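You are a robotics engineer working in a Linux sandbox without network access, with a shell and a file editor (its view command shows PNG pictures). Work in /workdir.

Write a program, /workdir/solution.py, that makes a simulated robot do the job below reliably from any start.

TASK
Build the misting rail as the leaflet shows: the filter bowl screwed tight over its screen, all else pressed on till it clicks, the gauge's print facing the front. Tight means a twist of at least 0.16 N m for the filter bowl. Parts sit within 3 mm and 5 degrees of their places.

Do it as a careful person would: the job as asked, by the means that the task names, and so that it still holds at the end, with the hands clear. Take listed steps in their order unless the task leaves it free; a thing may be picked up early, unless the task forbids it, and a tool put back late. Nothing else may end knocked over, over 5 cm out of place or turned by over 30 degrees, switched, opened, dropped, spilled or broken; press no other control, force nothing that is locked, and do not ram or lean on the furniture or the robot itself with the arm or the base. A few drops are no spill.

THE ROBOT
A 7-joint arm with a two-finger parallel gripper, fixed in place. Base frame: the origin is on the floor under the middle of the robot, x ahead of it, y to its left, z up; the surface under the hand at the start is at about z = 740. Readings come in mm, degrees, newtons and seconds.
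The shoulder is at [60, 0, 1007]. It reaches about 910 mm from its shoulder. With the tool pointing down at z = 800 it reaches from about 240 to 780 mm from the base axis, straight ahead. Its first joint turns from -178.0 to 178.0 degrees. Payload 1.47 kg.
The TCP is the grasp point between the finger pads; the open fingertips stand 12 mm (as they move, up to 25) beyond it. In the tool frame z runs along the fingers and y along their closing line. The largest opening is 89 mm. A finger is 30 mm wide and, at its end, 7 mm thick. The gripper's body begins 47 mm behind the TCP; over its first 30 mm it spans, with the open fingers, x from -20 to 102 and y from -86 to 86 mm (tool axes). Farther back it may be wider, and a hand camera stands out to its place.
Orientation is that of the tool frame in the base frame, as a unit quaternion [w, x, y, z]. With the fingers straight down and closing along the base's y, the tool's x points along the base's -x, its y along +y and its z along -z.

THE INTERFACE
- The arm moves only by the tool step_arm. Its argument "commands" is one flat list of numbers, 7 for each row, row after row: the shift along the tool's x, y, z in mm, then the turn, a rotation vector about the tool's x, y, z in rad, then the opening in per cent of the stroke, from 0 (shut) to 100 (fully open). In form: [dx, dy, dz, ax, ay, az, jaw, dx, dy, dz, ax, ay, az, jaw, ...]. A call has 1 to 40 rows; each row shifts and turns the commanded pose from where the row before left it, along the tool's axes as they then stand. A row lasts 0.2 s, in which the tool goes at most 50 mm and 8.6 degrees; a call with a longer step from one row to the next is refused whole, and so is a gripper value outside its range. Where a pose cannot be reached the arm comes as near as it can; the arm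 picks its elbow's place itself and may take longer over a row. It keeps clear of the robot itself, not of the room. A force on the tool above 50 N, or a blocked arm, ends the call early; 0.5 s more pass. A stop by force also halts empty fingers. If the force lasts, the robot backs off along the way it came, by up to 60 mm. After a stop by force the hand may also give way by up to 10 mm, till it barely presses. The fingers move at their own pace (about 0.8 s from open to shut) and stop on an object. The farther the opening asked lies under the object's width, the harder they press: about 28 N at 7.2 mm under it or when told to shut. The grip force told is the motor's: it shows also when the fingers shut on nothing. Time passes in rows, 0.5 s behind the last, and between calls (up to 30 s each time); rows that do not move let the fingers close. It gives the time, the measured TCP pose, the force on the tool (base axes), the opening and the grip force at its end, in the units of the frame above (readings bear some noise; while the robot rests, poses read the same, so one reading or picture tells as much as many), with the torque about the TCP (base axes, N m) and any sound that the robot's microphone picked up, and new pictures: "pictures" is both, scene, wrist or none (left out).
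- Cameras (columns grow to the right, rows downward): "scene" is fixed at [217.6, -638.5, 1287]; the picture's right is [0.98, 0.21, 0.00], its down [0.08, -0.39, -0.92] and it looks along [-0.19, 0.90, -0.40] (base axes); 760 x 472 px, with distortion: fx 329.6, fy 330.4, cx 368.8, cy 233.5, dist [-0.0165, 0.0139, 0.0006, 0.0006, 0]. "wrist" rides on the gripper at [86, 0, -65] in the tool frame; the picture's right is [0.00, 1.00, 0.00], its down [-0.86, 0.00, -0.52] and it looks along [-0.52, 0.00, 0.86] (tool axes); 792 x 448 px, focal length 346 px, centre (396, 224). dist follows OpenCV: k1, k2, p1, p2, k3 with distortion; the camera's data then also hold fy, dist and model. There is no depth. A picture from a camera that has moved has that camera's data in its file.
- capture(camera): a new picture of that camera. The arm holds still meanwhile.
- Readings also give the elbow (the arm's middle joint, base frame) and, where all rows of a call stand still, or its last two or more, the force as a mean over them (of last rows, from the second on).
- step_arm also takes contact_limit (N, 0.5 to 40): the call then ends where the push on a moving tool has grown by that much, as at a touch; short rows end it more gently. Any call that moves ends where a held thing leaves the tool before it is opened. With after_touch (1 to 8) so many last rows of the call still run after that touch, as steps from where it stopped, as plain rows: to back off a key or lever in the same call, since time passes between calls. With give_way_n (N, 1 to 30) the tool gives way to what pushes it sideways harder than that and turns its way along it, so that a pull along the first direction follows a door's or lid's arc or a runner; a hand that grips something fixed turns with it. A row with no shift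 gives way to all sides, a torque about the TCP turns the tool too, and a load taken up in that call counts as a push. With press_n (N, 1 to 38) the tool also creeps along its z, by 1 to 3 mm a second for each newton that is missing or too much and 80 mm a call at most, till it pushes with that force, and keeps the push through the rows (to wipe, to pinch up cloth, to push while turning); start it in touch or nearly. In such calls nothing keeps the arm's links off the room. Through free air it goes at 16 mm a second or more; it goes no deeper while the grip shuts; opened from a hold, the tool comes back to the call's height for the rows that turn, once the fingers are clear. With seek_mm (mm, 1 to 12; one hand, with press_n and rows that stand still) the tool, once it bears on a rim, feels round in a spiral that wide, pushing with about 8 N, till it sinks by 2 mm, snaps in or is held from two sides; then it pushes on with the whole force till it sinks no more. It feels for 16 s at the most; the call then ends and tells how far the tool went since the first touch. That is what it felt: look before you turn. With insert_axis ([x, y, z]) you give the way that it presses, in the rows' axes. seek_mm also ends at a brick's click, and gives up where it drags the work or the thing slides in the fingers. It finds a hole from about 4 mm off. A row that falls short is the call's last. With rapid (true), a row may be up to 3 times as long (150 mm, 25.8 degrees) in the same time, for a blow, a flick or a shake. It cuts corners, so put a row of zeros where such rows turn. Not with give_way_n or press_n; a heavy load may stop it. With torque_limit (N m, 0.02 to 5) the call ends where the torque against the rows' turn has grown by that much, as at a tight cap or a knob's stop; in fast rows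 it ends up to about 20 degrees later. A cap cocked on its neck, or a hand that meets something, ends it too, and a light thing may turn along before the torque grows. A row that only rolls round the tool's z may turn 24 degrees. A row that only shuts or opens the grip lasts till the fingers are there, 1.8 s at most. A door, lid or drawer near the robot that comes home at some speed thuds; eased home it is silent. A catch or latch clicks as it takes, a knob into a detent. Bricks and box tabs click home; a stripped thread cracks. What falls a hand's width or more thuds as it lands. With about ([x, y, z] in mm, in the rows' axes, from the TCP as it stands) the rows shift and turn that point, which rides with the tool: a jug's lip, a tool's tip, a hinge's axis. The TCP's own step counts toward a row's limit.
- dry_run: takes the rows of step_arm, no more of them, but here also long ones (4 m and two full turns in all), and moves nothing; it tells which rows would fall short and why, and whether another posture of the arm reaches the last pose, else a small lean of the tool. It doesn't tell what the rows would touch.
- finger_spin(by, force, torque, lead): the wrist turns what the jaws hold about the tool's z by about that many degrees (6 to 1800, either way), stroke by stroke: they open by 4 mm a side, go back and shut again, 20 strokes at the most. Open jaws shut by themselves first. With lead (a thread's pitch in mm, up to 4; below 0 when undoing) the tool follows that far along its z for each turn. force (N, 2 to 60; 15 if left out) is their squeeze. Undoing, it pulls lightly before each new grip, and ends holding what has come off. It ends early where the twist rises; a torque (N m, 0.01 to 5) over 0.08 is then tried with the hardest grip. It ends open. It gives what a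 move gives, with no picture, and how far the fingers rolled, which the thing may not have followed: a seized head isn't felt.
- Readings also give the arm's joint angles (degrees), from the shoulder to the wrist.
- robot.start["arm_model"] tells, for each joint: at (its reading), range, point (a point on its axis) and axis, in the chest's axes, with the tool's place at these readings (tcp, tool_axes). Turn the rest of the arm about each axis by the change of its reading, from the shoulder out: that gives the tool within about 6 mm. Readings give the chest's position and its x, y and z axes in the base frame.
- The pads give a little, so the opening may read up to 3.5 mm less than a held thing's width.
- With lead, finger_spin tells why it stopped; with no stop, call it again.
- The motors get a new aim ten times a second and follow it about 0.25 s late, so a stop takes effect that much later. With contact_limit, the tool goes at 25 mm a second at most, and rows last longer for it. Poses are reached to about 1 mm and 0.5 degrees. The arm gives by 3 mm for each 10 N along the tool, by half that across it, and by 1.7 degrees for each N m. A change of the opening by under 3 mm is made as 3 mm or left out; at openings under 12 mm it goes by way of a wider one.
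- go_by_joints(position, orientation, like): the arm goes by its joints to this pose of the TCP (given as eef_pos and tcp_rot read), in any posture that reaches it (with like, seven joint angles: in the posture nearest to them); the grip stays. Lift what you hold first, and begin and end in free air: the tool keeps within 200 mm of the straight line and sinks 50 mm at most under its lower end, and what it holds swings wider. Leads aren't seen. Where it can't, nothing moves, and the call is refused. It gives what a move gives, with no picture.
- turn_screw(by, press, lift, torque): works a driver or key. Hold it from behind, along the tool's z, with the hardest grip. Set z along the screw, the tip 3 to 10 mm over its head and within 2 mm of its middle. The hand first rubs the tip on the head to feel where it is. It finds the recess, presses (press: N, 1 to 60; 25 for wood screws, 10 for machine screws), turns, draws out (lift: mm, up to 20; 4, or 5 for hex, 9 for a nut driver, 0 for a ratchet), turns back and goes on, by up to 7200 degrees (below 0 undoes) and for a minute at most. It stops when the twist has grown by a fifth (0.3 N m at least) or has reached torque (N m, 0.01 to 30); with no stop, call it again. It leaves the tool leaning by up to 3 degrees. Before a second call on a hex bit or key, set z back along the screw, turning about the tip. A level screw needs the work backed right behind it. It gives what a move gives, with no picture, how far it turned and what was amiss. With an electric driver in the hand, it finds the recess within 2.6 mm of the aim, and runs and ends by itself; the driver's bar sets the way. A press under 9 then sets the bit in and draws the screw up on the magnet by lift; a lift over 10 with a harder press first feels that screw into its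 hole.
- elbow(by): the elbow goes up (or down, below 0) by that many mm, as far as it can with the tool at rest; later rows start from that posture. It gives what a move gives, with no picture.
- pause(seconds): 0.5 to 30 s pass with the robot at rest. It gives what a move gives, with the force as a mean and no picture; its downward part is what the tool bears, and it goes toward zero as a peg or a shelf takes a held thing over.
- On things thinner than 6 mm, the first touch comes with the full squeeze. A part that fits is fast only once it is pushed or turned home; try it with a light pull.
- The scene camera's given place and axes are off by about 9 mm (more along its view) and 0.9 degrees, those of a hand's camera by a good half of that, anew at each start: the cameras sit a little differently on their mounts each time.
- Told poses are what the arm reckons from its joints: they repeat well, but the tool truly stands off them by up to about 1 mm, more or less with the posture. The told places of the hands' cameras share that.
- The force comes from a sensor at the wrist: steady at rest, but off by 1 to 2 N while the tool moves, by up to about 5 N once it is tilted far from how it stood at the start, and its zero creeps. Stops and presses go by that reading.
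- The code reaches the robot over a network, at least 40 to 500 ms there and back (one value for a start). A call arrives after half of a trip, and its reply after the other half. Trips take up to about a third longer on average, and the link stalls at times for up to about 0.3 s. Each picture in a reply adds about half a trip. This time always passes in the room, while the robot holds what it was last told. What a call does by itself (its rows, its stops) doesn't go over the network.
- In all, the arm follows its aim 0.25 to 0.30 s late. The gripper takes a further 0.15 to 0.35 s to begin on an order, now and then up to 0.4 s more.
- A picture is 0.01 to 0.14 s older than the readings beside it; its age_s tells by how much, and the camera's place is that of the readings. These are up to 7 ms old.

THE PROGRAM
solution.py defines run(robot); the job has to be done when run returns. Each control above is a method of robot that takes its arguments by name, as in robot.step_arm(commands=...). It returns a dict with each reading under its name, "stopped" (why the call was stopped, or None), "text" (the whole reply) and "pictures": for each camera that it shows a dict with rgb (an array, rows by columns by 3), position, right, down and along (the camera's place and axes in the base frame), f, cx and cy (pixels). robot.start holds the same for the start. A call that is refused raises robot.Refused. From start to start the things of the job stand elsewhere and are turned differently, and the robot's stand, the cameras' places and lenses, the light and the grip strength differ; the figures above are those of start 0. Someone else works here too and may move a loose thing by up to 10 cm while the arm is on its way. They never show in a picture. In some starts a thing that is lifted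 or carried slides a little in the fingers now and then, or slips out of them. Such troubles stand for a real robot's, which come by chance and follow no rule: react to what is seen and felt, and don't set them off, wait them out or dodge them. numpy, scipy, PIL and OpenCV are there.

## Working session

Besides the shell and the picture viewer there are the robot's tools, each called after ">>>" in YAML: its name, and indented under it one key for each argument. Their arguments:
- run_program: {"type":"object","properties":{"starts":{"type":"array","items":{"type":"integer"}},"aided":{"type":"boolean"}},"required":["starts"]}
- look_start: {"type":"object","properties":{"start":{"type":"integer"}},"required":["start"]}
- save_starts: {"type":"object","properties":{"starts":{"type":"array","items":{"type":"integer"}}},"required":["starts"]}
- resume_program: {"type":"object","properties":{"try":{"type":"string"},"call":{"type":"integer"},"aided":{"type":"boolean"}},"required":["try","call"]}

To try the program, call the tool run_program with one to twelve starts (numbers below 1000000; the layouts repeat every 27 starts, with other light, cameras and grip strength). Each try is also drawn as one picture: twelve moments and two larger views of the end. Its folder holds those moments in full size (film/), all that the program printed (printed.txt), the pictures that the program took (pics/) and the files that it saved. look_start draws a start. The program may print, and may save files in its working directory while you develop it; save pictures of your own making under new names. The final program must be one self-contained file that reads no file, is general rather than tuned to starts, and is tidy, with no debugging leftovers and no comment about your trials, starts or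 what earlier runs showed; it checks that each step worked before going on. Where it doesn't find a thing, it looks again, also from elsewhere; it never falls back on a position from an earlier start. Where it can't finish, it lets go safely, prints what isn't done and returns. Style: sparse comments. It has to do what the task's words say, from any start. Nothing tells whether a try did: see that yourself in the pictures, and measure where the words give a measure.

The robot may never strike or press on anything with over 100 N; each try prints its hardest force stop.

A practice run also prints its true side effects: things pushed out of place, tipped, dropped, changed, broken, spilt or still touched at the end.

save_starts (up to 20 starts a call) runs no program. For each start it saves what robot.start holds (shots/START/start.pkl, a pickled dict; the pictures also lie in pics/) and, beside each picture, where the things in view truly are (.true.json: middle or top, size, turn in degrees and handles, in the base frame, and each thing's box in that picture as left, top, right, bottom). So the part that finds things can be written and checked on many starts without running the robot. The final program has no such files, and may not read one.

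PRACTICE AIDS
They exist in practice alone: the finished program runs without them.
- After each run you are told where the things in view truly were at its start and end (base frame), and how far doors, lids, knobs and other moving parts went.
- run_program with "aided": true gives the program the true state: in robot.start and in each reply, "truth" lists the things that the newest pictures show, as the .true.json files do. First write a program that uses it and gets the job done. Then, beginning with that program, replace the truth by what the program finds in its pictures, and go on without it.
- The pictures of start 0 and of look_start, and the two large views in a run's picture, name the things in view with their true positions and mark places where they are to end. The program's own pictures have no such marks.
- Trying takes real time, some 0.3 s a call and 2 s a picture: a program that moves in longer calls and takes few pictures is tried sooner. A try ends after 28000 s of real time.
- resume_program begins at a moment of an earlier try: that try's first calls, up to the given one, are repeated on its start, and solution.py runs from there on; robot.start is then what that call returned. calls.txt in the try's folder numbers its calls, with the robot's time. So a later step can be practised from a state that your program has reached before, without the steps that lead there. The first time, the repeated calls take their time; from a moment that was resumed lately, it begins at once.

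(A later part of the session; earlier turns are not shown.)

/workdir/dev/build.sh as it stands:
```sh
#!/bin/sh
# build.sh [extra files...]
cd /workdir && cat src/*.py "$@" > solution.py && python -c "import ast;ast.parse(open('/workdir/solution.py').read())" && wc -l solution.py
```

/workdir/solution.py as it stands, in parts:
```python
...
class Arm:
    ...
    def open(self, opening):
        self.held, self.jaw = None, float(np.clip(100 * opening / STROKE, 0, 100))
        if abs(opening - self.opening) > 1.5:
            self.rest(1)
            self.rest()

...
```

```bash
cd /workdir && cat src/4_arm.py src/5_grasps.py
```

```text
CAMERA_AT = np.array([86.0, 0.0, -65.0])
STROKE = 88.8
# How far the first joint may turn towards the mast behind the arm.
MAST = 104.0


def tool_frame(yaw, lean=0.0):
    """Fingers down with the camera on the side of yaw; lean swings the fingers to that side."""
    return np.column_stack([heading(yaw), heading(yaw - 90), -UP]) @ turn([0.0, lean, 0.0])


def hand_spheres(opening, width=None):
    """Spheres (x, y, z, radius) around the hand, while it goes from an opening to a width."""
    tip, half = fingertip(opening if width is None else width), opening / 2
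    spheres = [(-44, 0, -108, 29), (92, 0, -81, 31), (55, 0, -110, 20), (0, 0, -72, 31), (0, 0, -195, 54)]
    for side in (-1, 1):
        spheres += [(x, side * (half + y), tip, 0) for x in (-15, 15) for y in (0, 7)]
        spheres += [(x, side * (half + 3.5), tip - 3.5, 3.5) for x in (-11.5, -4, 4, 11.5)]
        spheres += [(x * (15.5 - r), side * (half + r), tip - back, r)
                    for back, r in ((11, 4.5), (21, 6), (33, 7.5)) for x in (-1, 0, 1)]
        spheres += [(x, side * (half + 13), tip - 49, 13) for x in (-5, 5)]
        spheres += [(0, side * (44 + 0.27 * opening), tip - 70, 22), (0, side * 28, -72, 31),
                    (0, side * 22, -108, 38), (0, side * 12, -150, 47)]
    return np.array(spheres, float)


class Kinematics:
    """The arm's model, for many postures at once."""

    def __init__(self, start):
        model, chest = start['arm_model'], np.array(start['chest position'])
        self.zero, self.limits = np.array(model['at']), np.array(model['range'])
        self.points, self.axes = np.array(model['point']) + chest, unit(np.array(model['axis']))
        self.tcp, self.tool = np.array(model['tcp']) + chest, np.array(model['tool_axes']).T
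        self.shoulder = self.points[1]

    def forward(self, joints):
        """The tool's place and frame, and each joint's place and axis."""
        rot, shift = np.tile(np.eye(3), (len(joints), 1, 1)), np.zeros((len(joints), 3))
        points, axes = [], []
        for angle, point, axis in zip(np.radians(joints - self.zero).T, self.points, self.axes):
            points.append(rot @ point + shift)
            axes.append(rot @ axis)
            cross = np.cross(np.eye(3), axis)
            angle = angle[:, None, None]
            rot = rot @ (np.eye(3) + np.sin(angle) * cross + (1 - np.cos(angle)) * (cross @ cross))
            shift = points[-1] - rot @ point
        return rot @ self.tcp + shift, rot @ self.tool, np.stack(points, 1), np.stack(axes, 1)

    def natural(self, pos, rot):
        """Elbow-up postures from which to look for these poses."""
        joints = np.tile([0.0, 15, 0, 95, 0, 70, 0], (len(pos), 1))
        around = bearing(pos - 200 * rot[:, :, 2] - self.shoulder)
        joints[:, 0], joints[:, 2] = np.minimum(around, MAST), np.maximum(around - MAST, 0)
        left = self.forward(joints)[1].transpose(0, 2, 1) @ rot
        joints[:, 6] = np.degrees(np.arctan2(left[:, 1, 0] - left[:, 0, 1], left[:, 0, 0] + left[:, 1, 1]))
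        return joints

    def solve(self, pos, rot, near=None):
        """Postures for the poses, and what each costs in comfort (inf if out of reach)."""
        joints = self.natural(pos, rot) if near is None else np.array(np.broadcast_to(near, (len(pos), 7)))
        solved, busy = np.zeros(len(pos), bool), np.arange(len(pos))
        for _ in range(30):
            if not len(busy):
                break
            at, facing, points, axes = self.forward(joints[busy])
            error = np.hstack([(pos[busy] - at) / 300,
                               Rotation.from_matrix(rot[busy] @ facing.transpose(0, 2, 1)).as_rotvec()])
            slope = np.concatenate([np.cross(axes, at[:, None] - points) / 300, axes], 2)
            slope[joints[busy, 0] >= MAST, 0] = 0
            step = (slope @ np.linalg.solve(slope.transpose(0, 2, 1) @ slope + 5e-4 * np.eye(6),
                                            error[..., None]))[..., 0]
            step *= np.minimum(1, 0.35 / np.maximum(np.abs(step).max(1), 1e-9))[:, None]
            joints[busy] = np.clip(joints[busy] + np.degrees(step), *self.limits.T)
            joints[:, 0] = np.minimum(joints[:, 0], MAST)
            done = norm(error) < 5e-4
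            solved[busy[done]] = True
            busy = busy[~done]
        wrist = self.forward(joints)[2][:, 5] - self.shoulder
        room = np.minimum(joints - self.limits[:, 0], self.limits[:, 1] - joints).min(1)
        solved &= (room > 6) & (norm(wrist) < 645) & (norm(wrist[:, :2]) > 140)
        solved &= (norm((pos - self.shoulder)[:, :2]) > 220) & (joints[:, 5] < 117)
        cost = (np.maximum(30 - room, 0) / 12 + np.maximum(norm(wrist) - 615, 0) / 20
                + (joints[:, 4] / 75) ** 2 + (joints[:, 2] / 60) ** 2 + np.maximum(joints[:, 5] - 100, 0) / 10)
        return joints, np.where(solved, cost, np.inf)

    def spheres(self, joints, hand):
        """Centres and radii of spheres around the forearm, the wrist and the hand."""
        pos, rot, points, axes = self.forward(joints)
        wrist, across = points[:, 5], axes[:, 5]
        back = axes[:, 4] * np.sign(((points[:, 3] - wrist) * axes[:, 4]).sum(1))[:, None]
        links = [(wrist + side * across, 48) for side in (-70, -25, 25, 70)]
        links += [(wrist + up * back + side * across, 52) for up in (70, 140) for side in (-45, 45)]
        links += [(wrist + 230 * back, 65), (points[:, 3], 80), (pos - 247 * rot[:, :, 2], 54)]
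        centres = np.concatenate([placed(hand, pos, rot), np.stack([at for at, _ in links], 1)], 1)
        return centres, np.r_[hand[:, 3], [radius for _, radius in links]]

    def gaps(self, joints, hand, solids):
        """The least gap from the arm and the given hand spheres to the solids and the bench."""
        centres, radii = self.spheres(joints, hand)
        return np.minimum(clearance(centres, radii, solids), (centres[..., 2] - radii).min(1) - BENCH)

    def reach_down(self, height):
        """How far from the shoulder the tool can point straight down at this height."""
        radii = np.arange(500.0, 800.0, 2.0)
        pos = [*self.shoulder[:2], height] + radii[:, None] * heading(0.0)
        return radii[np.isfinite(self.solve(pos, np.tile(tool_frame(0.0), (len(pos), 1, 1)))[1])].max()

    def radius(self, points):
        return norm((points - self.shoulder)[..., :2])


class Arm:
    """Moves the robot and keeps its latest readings; held is the gripped part in the tool frame."""

    def __init__(self, robot):
        self.robot, self.kin, self.camera = robot, Kinematics(robot.start), Camera()
        self.held, self.held_width, self.clicks = None, 0.0, 0
        self.note(robot.start)
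        self.jaw = min(100.0, 100 * self.opening / STROKE)

    def note(self, reply):
        self.pos, self.rot = np.array(reply['eef_pos'], float), quaternion_frame(reply['tcp_rot'])
        self.joints, self.opening = np.array(reply['joint angles'], float), reply['gripper_width']
        self.force = np.array(reply.get('mean force', reply['ft_force']), float)
        self.clicks += any(word in str(reply.get('heard')) for word in ('snap', 'click'))
        if self.held and self.opening < self.held_width - 6:
            kind, self.held = self.held.kind, None
            raise Trouble(f'the {kind} left the fingers', self.pos)
        return reply

    def call(self, control, **arguments):
        try:
            return self.note(getattr(self.robot, control)(**arguments))
        except self.robot.Refused as refusal:
            raise Trouble(f'{control} was refused: {refusal}') from None

    def check(self, reply):
        if reply['stopped']:
            self.rest()
            raise Trouble(reply['stopped'])

    def send(self, rows, **options):
        return self.call('step_arm', commands=[float(value) for row in rows for value in (*row, self.jaw)], **options)

    def rest(self, rows=2, **options):
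        return self.send(np.zeros((rows, 6)), **options)

    def look(self):
        return View(self.rest(pictures='wrist'), self.camera)

    def open(self, opening):
        self.held, self.jaw = None, float(np.clip(100 * opening / STROKE, 0, 100))
        if abs(opening - self.opening) > 1.5:
            self.rest(1)
            self.rest()

    def shut(self):
        self.open(0.0)

    def rows_to(self, pos, rot, stride):
        shift, spin = pos - self.pos, turn_between(self.rot, rot)
        count = int(min(36, max(norm(shift) / stride, norm(spin) / 6) + 1))
        return [(*(shift @ self.rot @ turn(spin * i / count) / count), *np.radians(spin / count))
                for i in range(count)]

    def glide(self, pos, rot=None, stride=15.0):
        """Goes straight to the pose through free air."""
        rows = self.rows_to(pos, self.rot if rot is None else rot, stride)
        self.check(self.send(rows + [np.zeros(6)] * 3))

    def home_in(self, pos, rot):
        """Glides to the pose and takes out what error is left."""
        for _ in range(3):
            self.glide(pos, rot)
            if norm(pos - self.pos) < 0.3:
                break

    def feel(self, pos, limit=4.0, stride=4.0):
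        """Goes towards pos and stops at a touch; tells whether there was one."""
        reply = self.send(self.rows_to(pos, self.rot, stride), contact_limit=limit)
        self.rest()
        return bool(reply['stopped'])

    def nudge(self, shift):
        self.send([(*(shift @ self.rot), 0, 0, 0), np.zeros(6), np.zeros(6)])

    def hemmed_in(self, way, zero):
        """Whether something stops the tool within a few mm when it goes that way."""
        for steps in range(1, 4):
            self.nudge(1.2 * way)
            stopped = (zero - self.force) @ way > 2
            if stopped:
                break
        self.nudge(-1.2 * steps * way)
        return stopped

    def bear(self, force, zero, until=lambda: False):
        """Goes up or down, giving way sideways, till the tool bears down with that force."""
        for _ in range(25):
            push = self.force - zero
            if until() or (abs(push[2] - force) < 1.2 and norm(push[:2]) < 2.5):
                break
            self.nudge(np.clip([0.35, 0.35, 0.8] * (push - force * UP), (-2.5, -2.5, -3), (2.5, 2.5, 10)))

    def spheres(self):
        hand = hand_spheres(self.opening)
        return np.vstack([hand, part_spheres(self.held)]) if self.held else hand

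    def raised(self, joints):
        """Postures above this one, some of them drawn in as well."""
        pos, rot = self.kin.forward(joints[None])[:2]
        inward = -heading(bearing(pos[0] - self.kin.shoulder))
        moves = np.array([up * UP + back * inward for up, back in
                          ((40, 0), (90, 0), (160, 0), (50, 50), (110, 70), (190, 110), (290, 180), (290, 40))])
        found, cost = self.kin.solve(pos + moves, np.repeat(rot, len(moves), 0), joints)
        return list(found[np.isfinite(cost)])

    def route(self, goal, solids):
        """Postures to pass so that turning the joints evenly keeps clear of everything."""
        spheres, stops = self.spheres(), [self.joints, goal]
        ends = self.kin.forward(np.array(stops))[0]
        end_gaps = self.kin.gaps(np.array(stops), spheres, solids)
        firsts, lasts = self.raised(self.joints), self.raised(goal)
        stops += firsts + lasts

        @functools.cache
        def is_clear(first, last, widening):
            """The gap asked for widens with the distance from the route's ends."""
            a, b = stops[first], stops[last]
            path = np.linspace(a, b, int(np.abs((b - a) * [2, 2, 1, 2, 1, 1, 0.6]).max() / 2) + 3)
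            away = norm(self.kin.forward(path)[0][:, None] - ends)
            needed = (np.minimum(0.6 * end_gaps, end_gaps - 1) + widening * away).min(1)
            return (self.kin.gaps(path, spheres, solids) >= np.minimum(needed, 10 + 40 * widening)).all()

        outs = [()] + [(i,) for i in range(2, 2 + len(firsts))]
        ins = [()] + [(i,) for i in range(2 + len(firsts), len(stops))]
        ways = [(0, *a, *b, 1) for a in outs for b in ins]
        ways.sort(key=lambda way: sum(10 + norm(stops[i] - stops[j]) for i, j in zip(way, way[1:])))
        for widening, way in itertools.product((0.3, 0.1), ways):
            if all(is_clear(*leg, widening) for leg in zip(way, way[1:])):
                return [stops[i] for i in way[1:]]
        raise Trouble('no clear way for the arm')

    def stages(self, start, goal, halvings=3):
        """The postures on the way to the goal, in halves where the tool would stray far from a line."""
        joints = np.linspace(start, goal, 15)
        path = self.kin.forward(joints)[0]
        stray = norm(path - np.linspace(path[0], path[-1], 15)).max()
        if halvings and (stray > 120 or path[:, 2].min() < min(path[0, 2], path[-1, 2]) - 25):
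            return self.stages(start, joints[7], halvings - 1) + self.stages(joints[7], goal, halvings - 1)
        return [joints]

    def swing(self, goal):
        for joints in self.stages(self.joints, goal):
            path, rots = self.kin.forward(joints)[:2]
            orientation = np.roll(Rotation.from_matrix(rots[-1]).as_quat(), 1)
            try:
                self.check(self.note(self.robot.go_by_joints(
                    position=path[-1].tolist(), orientation=orientation.tolist(), like=joints[-1].tolist())))
            except self.robot.Refused:
                for pos, rot in zip(path[2::2], rots[2::2]):
                    self.glide(pos, rot, stride=30)
            if norm(self.pos - path[-1]) > 20:
                raise Trouble('the arm fell short')

    def travel(self, goal, solids):
        for stop in self.route(goal, solids):
            self.swing(stop)

    def viewpoints(self, target, distance, solids):
        """Postures from which the camera sees the target, their comfort costs and their tool frames."""
        rots = np.array([tool_frame(yaw, lean) for yaw in range(0, 360, 15) for lean in (-20, 0, 20, 40, 60)])
        sight = rots @ turn([0.0, -24.0, 0.0])[:, 2]
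        pos = target - distance * sight - rots @ CAMERA_AT
        joints, cost = self.kin.solve(pos, rots)
        cost[self.kin.gaps(joints, self.spheres(), solids) < 20] = np.inf
        line = target - sight[:, None] * np.arange(50, distance, 10.0)[:, None]
        cost += 3 * (clearance(line, np.full(line.shape[1], 14.0), solids) < 0)
        good = np.isfinite(cost)
        return joints[good], cost[good], rots[good], sight[good]


ROLLS = turn(np.arange(0.0, 360.0, 10.0)[:, None] * UP)
SPARE = 12.0
LIFT = 45.0


class Hold:
    """A way to have a part in the fingers; part is given in the tool frame."""

    def __init__(self, part, width, cost=0.0):
        self.part, self.width, self.cost = part, width, cost
        self.skew = abs(part.axis[1]) > 0.3
        self.lean = np.degrees(np.arctan2(part.axis[0], -part.axis[2]))

    def tool_pose(self, part, roll=np.eye(3)):
        rot = part.rot @ roll @ self.part.rot.T
        return part.foot - rot @ self.part.foot, rot


@functools.cache
def holds(kind):
    """For each lean the firmest hold, and shallower ones that keep the fingers off the bench."""
    shape = SHAPES[kind]
    width, low, high = shape.grip
    tip, found = fingertip(width), []
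    corners = np.array([[-15, 0, tip], [15, 0, tip]])
    spots = np.array([(x, 0, tip - depth) for x in range(-14, 15) for depth in range(-14, 28)])
    for lean in range(-180, 180, 15):
        rot = turn([0.0, 180.0 - lean, 0.0])
        axis, side = rot[:, 2], rot[:, 0] * np.sign(rot[2, 0])
        feet = spots - axis * (low + high) / 2
        line = feet[:, None] + np.linspace(low, high, 21)[:, None] * axis
        inside = np.minimum(15 - np.abs(line[..., 0]), np.minimum(tip - line[..., 2], line[..., 2] - tip + 34))
        contact = np.clip(inside / 4, 0, 1).mean(1) * (high - low)
        cost = 12 / np.maximum(contact, 0.1) + norm(spots - [0, 0, tip - 10]) / 20
        top = feet[:, 2] + min(z * axis[2] - r * abs(axis[0]) for r, z in shape.profile)
        cost[(top < -38) | (contact < 4)] = np.inf
        along, across = ((corners - feet[:, None]) @ direction for direction in (axis, side))
        past_end = -along.min(1) if axis[2] < 0 else along.max(1) - shape.length
        past_side = across.max(1) - shape.radius
        picks = set()
        for end_room, side_room in itertools.product((-99, 2.5), (-99, 2.5, 6)):
            allowed = np.where((past_end <= -end_room) & (past_side <= -side_room), cost, np.inf)
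            if np.isfinite(allowed.min()):
                picks.add(allowed.argmin())
        found += [Hold(Part(kind, feet[i], rot), width, cost[i]) for i in sorted(picks)]
    return found + ([] if 'riser' in kind else skew_holds(kind))


def skew_holds(kind):
    """Holds across the ends or corners of a lying part, good only to fetch it nearer."""
    shape, found = SHAPES[kind], []
    for lean, skew in itertools.product(range(-45, 61, 15), np.arange(22.5, 360, 22.5)):
        level, up = turn([0.0, -lean, 0.0])[:, 0], -turn([0.0, -lean, 0.0])[:, 2]
        along, across, _ = heading(skew)
        axis = along * level + [0, across, 0]
        width = shape.length * abs(across) + 2 * shape.radius * abs(along)
        corner = np.array([-15 * np.sign(lean), 0, fingertip(min(width, 2 * shape.radius))])
        rise = min(shape.radius - 2.5, 12)
        reach = np.clip(rise / np.tan(np.radians(max(abs(lean), 1))), 0, 30) - rise * np.tan(np.radians(abs(lean)))
        middle = corner + rise * up + np.sign(lean) * reach / 2 * level
        if skew != 180:
            part = Part(kind, middle - axis * shape.length / 2, np.column_stack([np.cross(up, axis), up, axis]))
            found.append(Hold(part, width, 5 if abs(along) < 0.1 or abs(across) < 0.5 else 7))
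    return found


def touch_hold(kind, lean, x, cost, spin=0.0):
    """The shut fingers on a point, which meets their end x mm from its middle."""
    return Hold(Part(kind, [x, 0, fingertip(0)], turn([0.0, 180.0 - lean, 0.0]) @ turn(spin * UP)), 0.0, cost)


def way_out(rot):
    """The most upward direction in which open fingers slide off a part."""
    closing = rot[..., 1]
    return unit(UP - closing * closing[..., 2:])


def crowding(gap, blocked):
    return np.where(gap > 1, 4 * (np.maximum(14 - gap, 0) / 12) ** 2, blocked)


def grasp_costs(kin, part, ways, obstacles, rolls=ROLLS):
    """For each hold and roll about the part's axis: a cost, and the posture just above the grasp.

    obstacles are pairs of a solid and the cost of being blocked by it.
    """
    poses = [hold.tool_pose(part, rolls) for hold in ways]
    hands = [hand_spheres(hold.width + SPARE, hold.width) for hold in ways]
    centres, radii = np.concatenate([placed(hand, *pose) for hand, pose in zip(hands, poses)]), hands[0][:, 3]
    pos, rot = (np.concatenate(column) for column in zip(*poses))
    floor = (centres[..., 2] - radii - np.minimum(radii / 4, 8)).min(1) - BENCH
    sideways = np.repeat([0.03 if hold.skew else 0.5 for hold in ways], len(rolls))
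    left = np.flatnonzero((floor > 1.5) & (np.abs(rot[:, 2, 1]) < sideways))
    cost, above = np.full(len(pos), np.inf), np.zeros((len(pos), 7))
    joints, cost[left] = kin.solve(pos[left], rot[left])
    joints, left = joints[np.isfinite(cost[left])], left[np.isfinite(cost[left])]
    if len(left):
        out = way_out(rot[left])
        above[left], strain = kin.solve(pos[left] + LIFT * out, rot[left], joints)
        cost[left] = np.maximum(cost[left], strain)
        links, link_radii = kin.spheres(joints, hands[0][:0])
        cost[left[(links[..., 2] - link_radii).min(1) < BENCH + 10]] = np.inf
        for solid, blocked in obstacles:
            gaps = [clearance(centres[left] + rise * out[:, None], radii, [solid], 14)
                    for rise in np.linspace(0, LIFT, 4)]
            cost[left] += crowding(np.min([*gaps, clearance(links, link_radii + 6, [solid], 14)], 0), blocked)
    return cost.reshape(len(ways), -1), above.reshape(len(ways), -1, 7)


def fitting_cost(hold):
    """What counts against fitting a part in this hold; the bowl is screwed on straight from above."""
    if hold.skew or abs(hold.lean) > (3 if 'bowl' in hold.part.kind else 100):
        return np.inf
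    return abs(hold.lean) / 45 + 3 * (hold.lean < -25) + 6 * (hold.lean < -50)
```

```bash
cd /workdir && cp -r src bak/src_d && dev/build.sh dev/debug.py && python3 -c "import ast;ast.parse(open('solution.py').read())" && cat dev/sum.py
```

```text
2275 solution.py
import sys,re,glob
import numpy as np
for d in sorted(glob.glob(f'/workdir/runs/{sys.argv[1]}_start*'),key=lambda d:int(d.split('start')[1])):
    L=open(d+'/log.txt').read().splitlines(); print('==',d.split('/')[-1],L[-1], 'refusals',sum('refusal' in l for l in L),'setdowns',sum('set_down' in l[:20] for l in L))
    for i,l in enumerate(L):
        show='>>> S' in l or 'LOST' in l or 'press_on_top ' in l[:25] or 'Error' in l or ('caught' in l and 'False' in l) or 'plan_slide' in l or (' ! ' in l and 'snap None' not in l and 'torque asked' not in l and 'click None' not in l)
        m=re.search(r'TRUTH.*d\(tool\) \[(.*)\] dz .* tilt (\d+) \(thought (\d+)',l)
        if m and (np.linalg.norm(np.array(m[1].split(),float))>2.8 or abs(int(m[2])-int(m[3]))>3): show=True; l+=L[i+1][6:]
        m=re.search(r'held #.*dmid\(tool\) \[(.*)\] tip (.*)',l)
        if m and (np.linalg.norm(np.array(m[1].split(),float))>2.8 or abs(float(m[2]))>3): show=True
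        if show: print('  ',l[:int(sys.argv[2]) if len(sys.argv)>2 else 170])
```

>>> run_program:
  starts: [220,235,226,227,228,229,230]

```text
start 220: the program ran to its end; ended at 925 s after 477 calls; force stops 0; side effects: none; picture: runs/050_start220/film.png
truly, at the start (base frame, mm): mist manifold middle [469.0, 287.0, 768.0], turned 134.0 degrees; filter screen middle [227.0, 351.0, 757.0], turned -110.0 degrees; filter bowl middle [433.0, 543.0, 767.0], turned -83.0 degrees; valve wheel middle [250.0, 547.0, 753.0], turned 166.0 degrees; pressure gauge middle [223.0, 271.0, 755.0], turned -104.0 degrees; long riser middle [362.0, 196.0, 808.0], turned -29.0 degrees; blue nozzle middle [617.0, 276.0, 750.0], turned -27.0 degrees; short riser middle [477.0, 131.0, 788.0], turned -29.0 degrees; orange nozzle middle [594.0, 52.0, 750.0], turned -14.0 degrees; short riser middle [438.0, 153.0, 788.0], turned -29.0 degrees; orange nozzle middle [332.0, 139.0, 750.0], turned -16.0 degrees; long riser middle [400.0, 174.0, 808.0], turned -29.0 degrees; blue nozzle middle [539.0, 85.0, 750.0], turned -153.0 degrees; peg strip middle [419.0, 164.0, 753.0], turned -29.0 degrees
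truly, at the end (base frame, mm): mist manifold middle [469.0, 286.0, 768.0], turned 134.0 degrees; filter screen middle [560.0, 191.0, 801.0], turned -154.0 degrees; filter bowl middle [560.0, 192.0, 804.0], turned -108.0 degrees; valve wheel middle [522.0, 231.0, 789.0], turned 171.0 degrees; pressure gauge middle [484.0, 271.0, 791.0], turned 134.0 degrees; long riser middle [449.0, 307.0, 830.0], turned -25.0 degrees; blue nozzle middle [449.0, 307.0, 885.0], turned -45.0 degrees; short riser middle [420.0, 337.0, 810.0], turned -6.0 degrees; orange nozzle middle [420.0, 337.0, 845.0], turned -145.0 degrees; short riser middle [390.0, 367.0, 810.0], turned -45.0 degrees; orange nozzle middle [390.0, 367.0, 845.0], turned 134.0 degrees; long riser middle [361.0, 397.0, 830.0], turned -4.0 degrees; blue nozzle middle [361.0, 397.0, 885.0], turned 140.0 degrees
The misting rail is built.

start 235: the program ran to its end; ended at 962 s after 491 calls; force stops 0; side effects: none; picture: runs/050_start235/film.png
truly, at the start (base frame, mm): mist manifold middle [473.0, 256.0, 768.0], turned 56.0 degrees; filter screen middle [56.0, 647.0, 757.0], turned -62.0 degrees; filter bowl middle [164.0, 792.0, 767.0], turned -41.0 degrees; valve wheel middle [81.0, 798.0, 753.0], turned -42.0 degrees; pressure gauge middle [112.0, 575.0, 755.0], turned -130.0 degrees; long riser middle [127.0, 460.0, 808.0], turned -38.0 degrees; blue nozzle middle [301.0, 397.0, 750.0], turned -30.0 degrees; short riser middle [231.0, 378.0, 788.0], turned -38.0 degrees; orange nozzle middle [100.0, 401.0, 750.0], turned -167.0 degrees; short riser middle [196.0, 405.0, 788.0], turned -38.0 degrees; orange nozzle middle [341.0, 332.0, 750.0], turned 176.0 degrees; long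 riser middle [161.0, 433.0, 808.0], turned -38.0 degrees; blue nozzle middle [144.0, 296.0, 750.0], turned -150.0 degrees; misting rail leaflet middle [386.0, 607.0, 873.0], turned -43.0 degrees; peg strip middle [179.0, 419.0, 753.0], turned -38.0 degrees
truly, at the end (base frame, mm): mist manifold middle [472.0, 256.0, 768.0], turned 56.0 degrees; filter screen middle [398.0, 146.0, 801.0], turned -127.0 degrees; filter bowl middle [398.0, 147.0, 804.0], turned -157.0 degrees; valve wheel middle [429.0, 192.0, 789.0], turned 135.0 degrees; pressure gauge middle [460.0, 238.0, 791.0], turned 56.0 degrees; long riser middle [558.0, 384.0, 830.0], turned -101.0 degrees; blue nozzle middle [488.0, 279.0, 885.0], turned 124.0 degrees; short riser middle [511.0, 314.0, 810.0], turned -72.0 degrees; orange nozzle middle [535.0, 349.0, 845.0], turned -54.0 degrees; short riser middle [535.0, 349.0, 810.0], turned -143.0 degrees; orange nozzle middle [511.0, 314.0, 845.0], turned 157.0 degrees; long riser middle [488.0, 279.0, 830.0], turned -83.0 degrees; blue nozzle middle [558.0, 384.0, 885.0], turned -60.0 degrees
The misting rail is built.

start 226: the program ran to its end; ended at 1050 s after 584 calls; force stops 0; side effects: none; picture: runs/050_start226/film.png
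truly, at the start (base frame, mm): mist manifold middle [757.0, 119.0, 768.0], turned -79.0 degrees; filter screen middle [577.0, 408.0, 757.0], turned 154.0 degrees; filter bowl middle [732.0, 355.0, 759.0], turned 28.0 degrees; valve wheel middle [639.0, 342.0, 753.0], turned 73.0 degrees; pressure gauge middle [588.0, 270.0, 755.0], turned 31.0 degrees; long riser middle [611.0, 117.0, 808.0], turned -87.0 degrees; blue nozzle middle [860.0, -111.0, 750.0], turned 179.0 degrees; short riser middle [617.0, -15.0, 788.0], turned -87.0 degrees; orange nozzle middle [629.0, -116.0, 750.0], turned -148.0 degrees; short riser middle [615.0, 29.0, 788.0], turned -87.0 degrees; orange nozzle middle [540.0, -25.0, 750.0], turned -44.0 degrees; long riser middle [613.0, 73.0, 808.0], turned -87.0 degrees; blue nozzle middle [711.0, -100.0, 750.0], turned 35.0 degrees
truly, at the end (base frame, mm): mist manifold middle [734.0, 117.0, 768.0], turned -79.0 degrees; filter screen middle [709.0, 246.0, 801.0], turned 141.0 degrees; filter bowl middle [710.0, 246.0, 804.0], turned -159.0 degrees; valve wheel middle [720.0, 192.0, 789.0], turned 23.0 degrees; pressure gauge middle [730.0, 138.0, 791.0], turned -79.0 degrees; long riser middle [763.0, -35.0, 830.0], turned -107.0 degrees; blue nozzle middle [764.0, -35.0, 885.0], turned -123.0 degrees; short riser middle [748.0, 48.0, 810.0], turned -127.0 degrees; orange nozzle middle [756.0, 7.0, 845.0], turned -170.0 degrees; short riser middle [756.0, 7.0, 810.0], turned -137.0 degrees; orange nozzle middle [748.0, 48.0, 845.0], turned -170.0 degrees; long riser middle [740.0, 89.0, 830.0], turned -128.0 degrees; blue nozzle middle [740.0, 89.0, 885.0], turned 109.0 degrees
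The misting rail is built.

start 227: the program ran to its end; ended at 976 s after 552 calls; force stops 0; side effects: none; picture: runs/050_start227/film.png
truly, at the start (base frame, mm): mist manifold middle [704.0, 225.0, 768.0], turned -90.0 degrees; filter screen middle [555.0, 351.0, 757.0], turned -143.0 degrees; filter bowl middle [746.0, 513.0, 759.0], turned 144.0 degrees; valve wheel middle [476.0, 528.0, 753.0], turned 25.0 degrees; pressure gauge middle [509.0, 416.0, 755.0], turned -135.0 degrees; long riser middle [517.0, 253.0, 808.0], turned -80.0 degrees; blue nozzle middle [440.0, -33.0, 750.0], turned -139.0 degrees; short riser middle [541.0, 123.0, 788.0], turned -80.0 degrees; orange nozzle middle [640.0, -39.0, 750.0], turned -104.0 degrees; short riser middle [533.0, 167.0, 788.0], turned -80.0 degrees; orange nozzle middle [455.0, 158.0, 750.0], turned 106.0 degrees; long riser middle [525.0, 210.0, 808.0], turned -80.0 degrees; blue nozzle middle [598.0, 198.0, 750.0], turned -95.0 degrees; peg strip middle [529.0, 188.0, 753.0], turned -80.0 degrees
truly, at the end (base frame, mm): mist manifold middle [675.0, 199.0, 768.0], turned -90.0 degrees; filter screen middle [675.0, 331.0, 801.0], turned -175.0 degrees; filter bowl middle [675.0, 331.0, 804.0], turned 72.0 degrees; valve wheel middle [675.0, 276.0, 789.0], turned -24.0 degrees; pressure gauge middle [675.0, 221.0, 791.0], turned -90.0 degrees; long riser middle [675.0, 171.0, 830.0], turned -90.0 degrees; blue nozzle middle [675.0, 171.0, 885.0], turned 130.0 degrees; short riser middle [675.0, 129.0, 810.0], turned -79.0 degrees; orange nozzle middle [675.0, 129.0, 845.0], turned 180.0 degrees; short riser middle [675.0, 87.0, 810.0], turned -99.0 degrees; orange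 nozzle middle [675.0, 87.0, 845.0], turned -101.0 degrees; long riser middle [675.0, 45.0, 830.0], turned -100.0 degrees; blue nozzle middle [675.0, 45.0, 885.0], turned 179.0 degrees
The misting rail is built.

start 228: the program ran to its end; ended at 1182 s after 592 calls; force stops 0; side effects: none; picture: runs/050_start228/film.png
truly, at the start (base frame, mm): mist manifold middle [671.0, 325.0, 768.0], turned -83.0 degrees; filter screen middle [414.0, 510.0, 757.0], turned 158.0 degrees; filter bowl middle [594.0, 602.0, 759.0], turned 20.0 degrees; valve wheel middle [553.0, 444.0, 753.0], turned -168.0 degrees; pressure gauge middle [490.0, 515.0, 755.0], turned -161.0 degrees; long riser middle [428.0, 368.0, 808.0], turned -102.0 degrees; blue nozzle middle [490.0, 232.0, 750.0], turned 91.0 degrees; short riser middle [401.0, 239.0, 788.0], turned -102.0 degrees; orange nozzle middle [542.0, 249.0, 750.0], turned 32.0 degrees; short riser middle [410.0, 282.0, 788.0], turned -102.0 degrees; orange nozzle middle [582.0, -9.0, 750.0], turned 94.0 degrees; long riser middle [419.0, 325.0, 808.0], turned -102.0 degrees; blue nozzle middle [501.0, 4.0, 750.0], turned -105.0 degrees; peg strip middle [414.0, 303.0, 753.0], turned -102.0 degrees
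truly, at the end (base frame, mm): mist manifold middle [642.0, 281.0, 768.0], turned -83.0 degrees; filter screen middle [625.0, 411.0, 801.0], turned 136.0 degrees; filter bowl middle [626.0, 412.0, 804.0], turned -142.0 degrees; valve wheel middle [633.0, 358.0, 789.0], turned 129.0 degrees; pressure gauge middle [639.0, 303.0, 791.0], turned -83.0 degrees; long riser middle [646.0, 253.0, 830.0], turned -126.0 degrees; blue nozzle middle [646.0, 253.0, 885.0], turned 118.0 degrees; short riser middle [651.0, 212.0, 810.0], turned -114.0 degrees; orange nozzle middle [656.0, 170.0, 845.0], turned -72.0 degrees; short riser middle [656.0, 170.0, 810.0], turned -143.0 degrees; orange nozzle middle [651.0, 212.0, 845.0], turned -164.0 degrees; long riser middle [661.0, 128.0, 830.0], turned -134.0 degrees; blue nozzle middle [661.0, 128.0, 885.0], turned -161.0 degrees
Setback: the filter screen is not where it was seen.
The misting rail is built.

start 229: the program ran to its end; ended at 851 s after 326 calls; force stops 0; side effects: none; picture: runs/050_start229/film.png
truly, at the start (base frame, mm): mist manifold middle [728.0, 108.0, 768.0], turned -86.0 degrees; filter screen middle [625.0, 455.0, 757.0], turned -82.0 degrees; filter bowl middle [682.0, 614.0, 767.0], turned -89.0 degrees; valve wheel middle [672.0, 474.0, 753.0], turned 165.0 degrees; pressure gauge middle [522.0, 548.0, 755.0], turned 20.0 degrees; long riser middle [616.0, 339.0, 808.0], turned -127.0 degrees; blue nozzle middle [570.0, 83.0, 750.0], turned -112.0 degrees; short riser middle [537.0, 234.0, 788.0], turned -127.0 degrees; orange nozzle middle [530.0, 155.0, 750.0], turned 109.0 degrees; short riser middle [564.0, 269.0, 788.0], turned -127.0 degrees; orange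 nozzle middle [521.0, 66.0, 750.0], turned 92.0 degrees; long riser middle [590.0, 304.0, 808.0], turned -127.0 degrees; blue nozzle middle [606.0, 24.0, 750.0], turned 3.0 degrees; peg strip middle [577.0, 287.0, 753.0], turned -127.0 degrees; pale slat middle [673.0, -295.0, 747.0], turned 1.0 degrees
truly, at the end (base frame, mm): mist manifold middle [728.0, 108.0, 768.0], turned -86.0 degrees; filter screen middle [718.0, 240.0, 801.0], turned -98.0 degrees; filter bowl middle [672.0, 676.0, 759.0], turned -55.0 degrees; valve wheel middle [672.0, 474.0, 753.0], turned 165.0 degrees; pressure gauge middle [522.0, 548.0, 755.0], turned 20.0 degrees; long riser middle [616.0, 339.0, 808.0], turned -127.0 degrees; blue nozzle middle [570.0, 83.0, 750.0], turned -112.0 degrees; short riser middle [537.0, 234.0, 788.0], turned -127.0 degrees; orange nozzle middle [530.0, 155.0, 750.0], turned 109.0 degrees; short riser middle [564.0, 269.0, 788.0], turned -127.0 degrees; orange nozzle middle [521.0, 66.0, 750.0], turned 92.0 degrees; long riser middle [590.0, 304.0, 808.0], turned -127.0 degrees; blue nozzle middle [606.0, 24.0, 750.0], turned 3.0 degrees
Setback: the filter bowl is not where it was seen.
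Setback: the filter bowl had to be dragged clear.
Setback: the filter bowl had to be dragged clear.
Setback: the filter bowl had to be dragged clear.
Setback: the filter bowl cannot be taken where it was seen.
Setback: the filter bowl cannot be taken where it was seen.
Setback: the filter bowl cannot be taken where it was seen.
Setback: the filter bowl cannot be taken where it was seen.
Setback: the filter bowl cannot be taken where it was seen.
Setback: the filter bowl cannot be taken where it was seen.
Not fitted: filter bowl, valve wheel, pressure gauge, short riser, short riser, long riser, long riser, orange nozzle, orange nozzle, blue nozzle, blue nozzle

start 230: the program ran to its end; ended at 1075 s after 607 calls; force stops 0; side effects: none; picture: runs/050_start230/film.png
truly, at the start (base frame, mm): mist manifold middle [704.0, 158.0, 768.0], turned -94.0 degrees; filter screen middle [623.0, 333.0, 757.0], turned -24.0 degrees; filter bowl middle [644.0, 419.0, 759.0], turned 78.0 degrees; valve wheel middle [582.0, 151.0, 753.0], turned 158.0 degrees; pressure gauge middle [521.0, 266.0, 755.0], turned -22.0 degrees; long riser middle [513.0, 176.0, 808.0], turned -89.0 degrees; blue nozzle middle [591.0, 17.0, 750.0], turned 103.0 degrees; short riser middle [515.0, 44.0, 788.0], turned -89.0 degrees; orange nozzle middle [508.0, -156.0, 750.0], turned 128.0 degrees; short riser middle [515.0, 88.0, 788.0], turned -89.0 degrees; orange nozzle middle [497.0, -105.0, 750.0], turned -85.0 degrees; long riser middle [514.0, 132.0, 808.0], turned -89.0 degrees; blue nozzle middle [440.0, 33.0, 750.0], turned -168.0 degrees; peg strip middle [514.0, 110.0, 753.0], turned -89.0 degrees; blue seedling pot middle [528.0, 610.0, 787.0], turned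 9.0 degrees
truly, at the end (base frame, mm): mist manifold middle [687.0, 157.0, 768.0], turned -94.0 degrees; filter screen middle [695.0, 288.0, 801.0], turned -31.0 degrees; filter bowl middle [696.0, 289.0, 804.0], turned -20.0 degrees; valve wheel middle [692.0, 234.0, 789.0], turned 56.0 degrees; pressure gauge middle [688.0, 179.0, 791.0], turned -94.0 degrees; long riser middle [685.0, 129.0, 830.0], turned -102.0 degrees; blue nozzle middle [676.0, 4.0, 885.0], turned -78.0 degrees; short riser middle [679.0, 46.0, 810.0], turned -107.0 degrees; orange nozzle middle [682.0, 88.0, 845.0], turned -173.0 degrees; short riser middle [682.0, 88.0, 810.0], turned -112.0 degrees; orange nozzle middle [679.0, 46.0, 845.0], turned -95.0 degrees; long riser middle [676.0, 4.0, 830.0], turned -103.0 degrees; blue nozzle middle [685.0, 129.0, 885.0], turned 141.0 degrees
Setback: the short riser left the fingers.
The misting rail is built.
```

```bash
cd /workdir && cut -c1-230 runs/050_start229/log.txt | head -90; python3 dev/sum.py 050 | grep -v "^   \[.*Setback" | head -40
```

```text
[76] adopt  -> None [] 
[103] survey () -> None rail [727.7 105.4 274.2] mount [ 3.3 -3.8 -6.7 -0.4  0.2 -0.1] lf 1 spots 842 missing [] 22s
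[103] plan (filter screen@[623.8 454.5 740. ] filter screen@[717.8 240.1 784. ] ()) -> (hold(30,w19,c1.8) . . None)  
[113] sight  -> (0.79 filter screen@[623.7 454.4 740. ]) #21 
[125]   shut 18.5
[134]   held #22 n1 m0.74 dmid(tool) [ 1.   0.3 -0.4] tip -0.6
[137]   held #23 n1 m0.75 dmid(tool) [0.  0.1 0. ] tip 0.0
[137] sight_support  -> ([-0.2 -0.2  0. ] .)  
[145]   feel True left [-0.1  0.3  7. ] F [ 0.1 -0.1  0.3]
[148]   bear 5: moved [ 0.9  0.2 -0.2] F [0.1 0.1 4.1] 3s
[148]   press from depth allowance 4.8
[152]   bear 9: moved [-0.1 -0.1 -0.1] F [0.  0.1 8.1] 4s
[156]   LANDED filter screen lean 30 err x 1.0 y -0.6 z 1.4
[156]   bear 0.5: moved [0. 0. 0.] F [0.5 0.1 0.2] 0s
[161] plan (filter bowl@[680.2 614.1 740. ] filter bowl@[717.8 240.1 777. ] ()) -> (hold(45,w38,c0.4) . . filter bowl@[612. 168. 740.])  
[170] sight  -> (0.17 filter bowl@[688.8 602.7 740. ]) #24 
>>> Setback: the filter bowl is not where it was seen.
[209] examine (filter bowl@[649.5 664.3 740. ] 0.56) -> (0.56 filter bowl@[649.7 664.6 740. ]) #30 4s
[209] adopt  -> None [] 
[209] plan (filter bowl@[649.7 664.6 740. ] filter bowl@[717.8 240.1 777. ] ()) -> None  
[209] plan_drag (filter bowl@[649.7 664.6 740. ]) -> (. ([640.4 655.3 817.9] .) [-31.8 -31.8   0. ])  3s
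[230]   feel True left [-0.   0.4  8.6] F [ 0.1 -0.1  0.7]
[230] touch ([640.4 655.3 817.9] .) -> [0.3 0.  0.2]  
[231]   bear 4: moved [ 0.   0.1 -0.1] F [-0.2 -0.2  3.1] 1s
>>> Setback: the filter bowl had to be dragged clear.
[275] examine (filter bowl@[664.6 678.4 759.3]/[-0.71, -0.71, 0.0] 0.44) -> (0.45 filter bowl@[664.4 678.3 759.3]/[-0.71, -0.7, 0.0]) #36 4s
[275] adopt  -> None [] 
[275] plan (filter bowl@[664.4 678.3 759.3]/[-0.71, -0.7, 0.0] filter bowl@[717.8 240.1 777. ] ()) -> None  6s
[275] plan_drag (filter bowl@[664.4 678.3 759.3]/[-0.71, -0.7, 0.0]) -> (. ([621.  644.5 802.2] .) [-43.5 -11.6   0. ])  3s
[301]   feel True left [-0.2  0.7  6.8] F [0.4 0.6 0.7]
[301] touch ([621.  644.5 802.2] .) -> [0.2 0.3 0. ]  
[302]   bear 4: moved [0.  0.7 0.1] F [-0.2 -0.7  3.1] 1s
>>> Setback: the filter bowl had to be dragged clear.
[354] examine (filter bowl@[660.7 698.5 759.3]/[-0.53, -0.84, 0.0] 0.49) -> (0.47 filter bowl@[660.8 698.7 759.3]/[-0.53, -0.85, 0.0]) #42 4s
[354] adopt  -> None [] 
[354] plan (filter bowl@[660.8 698.7 759.3]/[-0.53, -0.85, 0.0] filter bowl@[717.8 240.1 777. ] ()) -> None  7s
[354] plan_drag (filter bowl@[660.8 698.7 759.3]/[-0.53, -0.85, 0.0]) -> (. ([634.5 649.3 802.2] .) [-11.6 -43.5   0. ])  3s
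[381]   feel True left [0.2 0.5 7.2] F [0.1 0.2 0.4]
[381] touch ([634.5 649.3 802.2] .) -> [ 0.2 -0.2  0.1]  
[382]   bear 4: moved [ 0.3  0.1 -0.4] F [-0.7 -0.4  3.1] 2s
>>> Setback: the filter bowl had to be dragged clear.
[449] examine (filter bowl@[693.1 691.7 759.3]/[-0.81, -0.58, 0.0] 0.47) -> (0.48 filter bowl@[693.1 691.5 759.3]/[-0.81, -0.58, 0.0]) #48 4s
[449] adopt  -> None [] 
[449] plan (filter bowl@[693.1 691.5 759.3]/[-0.81, -0.58, 0.0] filter bowl@[717.8 240.1 777. ] ()) -> None  7s
[449] plan_drag (filter bowl@[693.1 691.5 759.3]/[-0.81, -0.58, 0.0]) -> None  2s
>>> Setback: the filter bowl cannot be taken where it was seen.
[488] examine (filter bowl@[517.9 758.5 759.3]/[-0.78, -0.62, 0.0] 0.29) -> (0.27 filter bowl@[519.1 754.2 759.3]/[-1.0, 0.01, 0.0]) #54 
[488] adopt  -> None ['filter bowl'] 
[488] examine (filter bowl@[529.  777.1 759.3]/[0.93, 0.37, 0.0] 0.28) -> (0.28 filter bowl@[529.  777.1 759.3]/[0.93, 0.37, 0.0]) #54 
[488] adopt  -> None ['filter bowl'] 
[526] examine (filter bowl@[693.2 691.9 759.3]/[-0.81, -0.58, 0.0] 0.41) -> (0.44 filter bowl@[693.1 691.9 759.3]/[-0.81, -0.58, 0.0]) #57 4s
[526] adopt  -> None [] 
[526] plan (filter bowl@[693.1 691.9 759.3]/[-0.81, -0.58, 0.0] filter bowl@[717.8 240.1 777. ] ()) -> None  6s
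[526] plan_drag (filter bowl@[693.1 691.9 759.3]/[-0.81, -0.58, 0.0]) -> None  2s
>>> Setback: the filter bowl cannot be taken where it was seen.
[551] examine (filter bowl@[681.6 683.4 759.3]/[0.81, 0.58, 0.0] 0.39) -> (0.39 filter bowl@[681.6 683.4 759.3]/[0.81, 0.58, 0.0]) #60 
[551] adopt  -> None [] 
[551] plan (filter bowl@[681.6 683.4 759.3]/[0.81, 0.58, 0.0] filter bowl@[717.8 240.1 777. ] ()) -> None  6s
[551] plan_drag (filter bowl@[681.6 683.4 759.3]/[0.81, 0.58, 0.0]) -> None  2s
>>> Setback: the filter bowl cannot be taken where it was seen.
[594] examine (filter bowl@[650.7 769.3 759.3]/[1.0, -0.05, 0.0] 0.40) -> (0.40 filter bowl@[650.7 769.3 759.3]/[1.0, -0.05, 0.0]) #63 
[594] adopt  -> None [] 
[594] plan (filter bowl@[650.7 769.3 759.3]/[1.0, -0.05, 0.0] filter bowl@[717.8 240.1 777. ] ()) -> None  6s
[594] plan_drag (filter bowl@[650.7 769.3 759.3]/[1.0, -0.05, 0.0]) -> None  2s
>>> Setback: the filter bowl cannot be taken where it was seen.
[698] examine (filter bowl@[384.7 -20.8 759.3]/[1.0, -0.06, 0.0] 0.33) -> (0.20 filter bowl@[396.5 -22.4 759.3]/[1.0, -0.04, 0.0]) #79 
[698] adopt  -> None ['filter bowl'] 
[763] examine (filter bowl@[692.8 691.4 759.3]/[-0.81, -0.58, 0.0] 0.43) -> (0.42 filter bowl@[693.3 691.6 759.3]/[-0.82, -0.58, 0.0]) #96 4s
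[763] adopt  -> None [] 
[763] plan (filter bowl@[693.3 691.6 759.3]/[-0.82, -0.58, 0.0] filter bowl@[717.8 240.1 777. ] ()) -> None  6s
[763] plan_drag (filter bowl@[693.3 691.6 759.3]/[-0.82, -0.58, 0.0]) -> None  2s
>>> Setback: the filter bowl cannot be taken where it was seen.
[799] examine (filter bowl@[516.9 756.2 759.3]/[-0.77, -0.64, 0.0] 0.25) -> (0.29 filter bowl@[512.4 746.4 794. ]/[0.0, 0.0, -1.0]) #102 
[799] adopt  -> None ['filter bowl'] 
[835] examine (filter bowl@[678.2 684.7 759.3]/[0.74, -0.67, 0.0] 0.34) -> (0.48 filter bowl@[693.3 691.6 759.3]/[-0.81, -0.58, 0.0]) #105 
[835] adopt  -> None [] 
[835] plan (filter bowl@[693.3 691.6 759.3]/[-0.81, -0.58, 0.0] filter bowl@[717.8 240.1 777. ] ()) -> None  5s
[835] plan_drag (filter bowl@[693.3 691.6 759.3]/[-0.81, -0.58, 0.0]) -> None  2s
>>> Setback: the filter bowl cannot be taken where it was seen.
>>> Not fitted: filter bowl, valve wheel, pressure gauge, short riser, short riser, long riser, long riser, orange nozzle, orange nozzle, blue nozzle, blue nozzle
[851] END done 1 cpu 315
== 050_start220 [925] END done 12 cpu 55 refusals 1 setdowns 0
   [650]   held #41 n1 m0.54 dmid(tool) [-2.3  0.3 -1.9] tip -0.0
   [653]   held #42 n2 m0.54 dmid(tool) [-2.3  0.3 -1.9] tip -0.0
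== 050_start226 [1050] END done 12 cpu 61 refusals 1 setdowns 3
   [99] plan_slide (696.00) -> ([-25.   0.   0.] (blue nozzle@[ 699.8 -109.4  750. ]/[0.82, 0.57, 0.0]) .)  
   [1020] caught  -> False z 882.9 
== 050_start227 [976] END done 12 cpu 58 refusals 2 setdowns 2
   [102] plan_slide (696.00) -> ([-30. -35.   0.] () .)  
== 050_start228 [1182] END done 12 cpu 66 refusals 1 setdowns 2
   [111] plan_slide (696.00) -> ([-25. -60.   0.] () .)  
   >>> Setback: the filter screen is not where it was seen.
== 050_start229 [851] END done 1 cpu 315 refusals 0 setdowns 0
   >>> Setback: the filter bowl is not where it was seen.
   >>> Setback: the filter bowl had to be dragged clear.
   >>> Setback: the filter bowl had to be dragged clear.
   >>> Setback: the filter bowl had to be dragged clear.
   >>> Setback: the filter bowl cannot be taken where it was seen.
   >>> Setback: the filter bowl cannot be taken where it was seen.
   >>> Setback: the filter bowl cannot be taken where it was seen.
   >>> Setback: the filter bowl cannot be taken where it was seen.
   >>> Setback: the filter bowl cannot be taken where it was seen.
   >>> Setback: the filter bowl cannot be taken where it was seen.
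== 050_start230 [1075] END done 12 cpu 89 refusals 2 setdowns 3
   [98] plan_slide (696.00) -> ([-20.   0.   0.] () .)  
   [508]    ! None the held thing left the tool; the commanded pose is now the measured one
   [508]   LOST short riser from [514.4  43.6 866.7] at [573.5  57.2 877.9] ['run', 'build', 'next_step', 'fit', 'carry', 'travel', 'swing'] grasp_force: 22.2 | joint angles
   >>> Setback: the short riser left the fingers.
== 050_start235 [962] END done 12 cpu 53 refusals 1 setdowns 1
```

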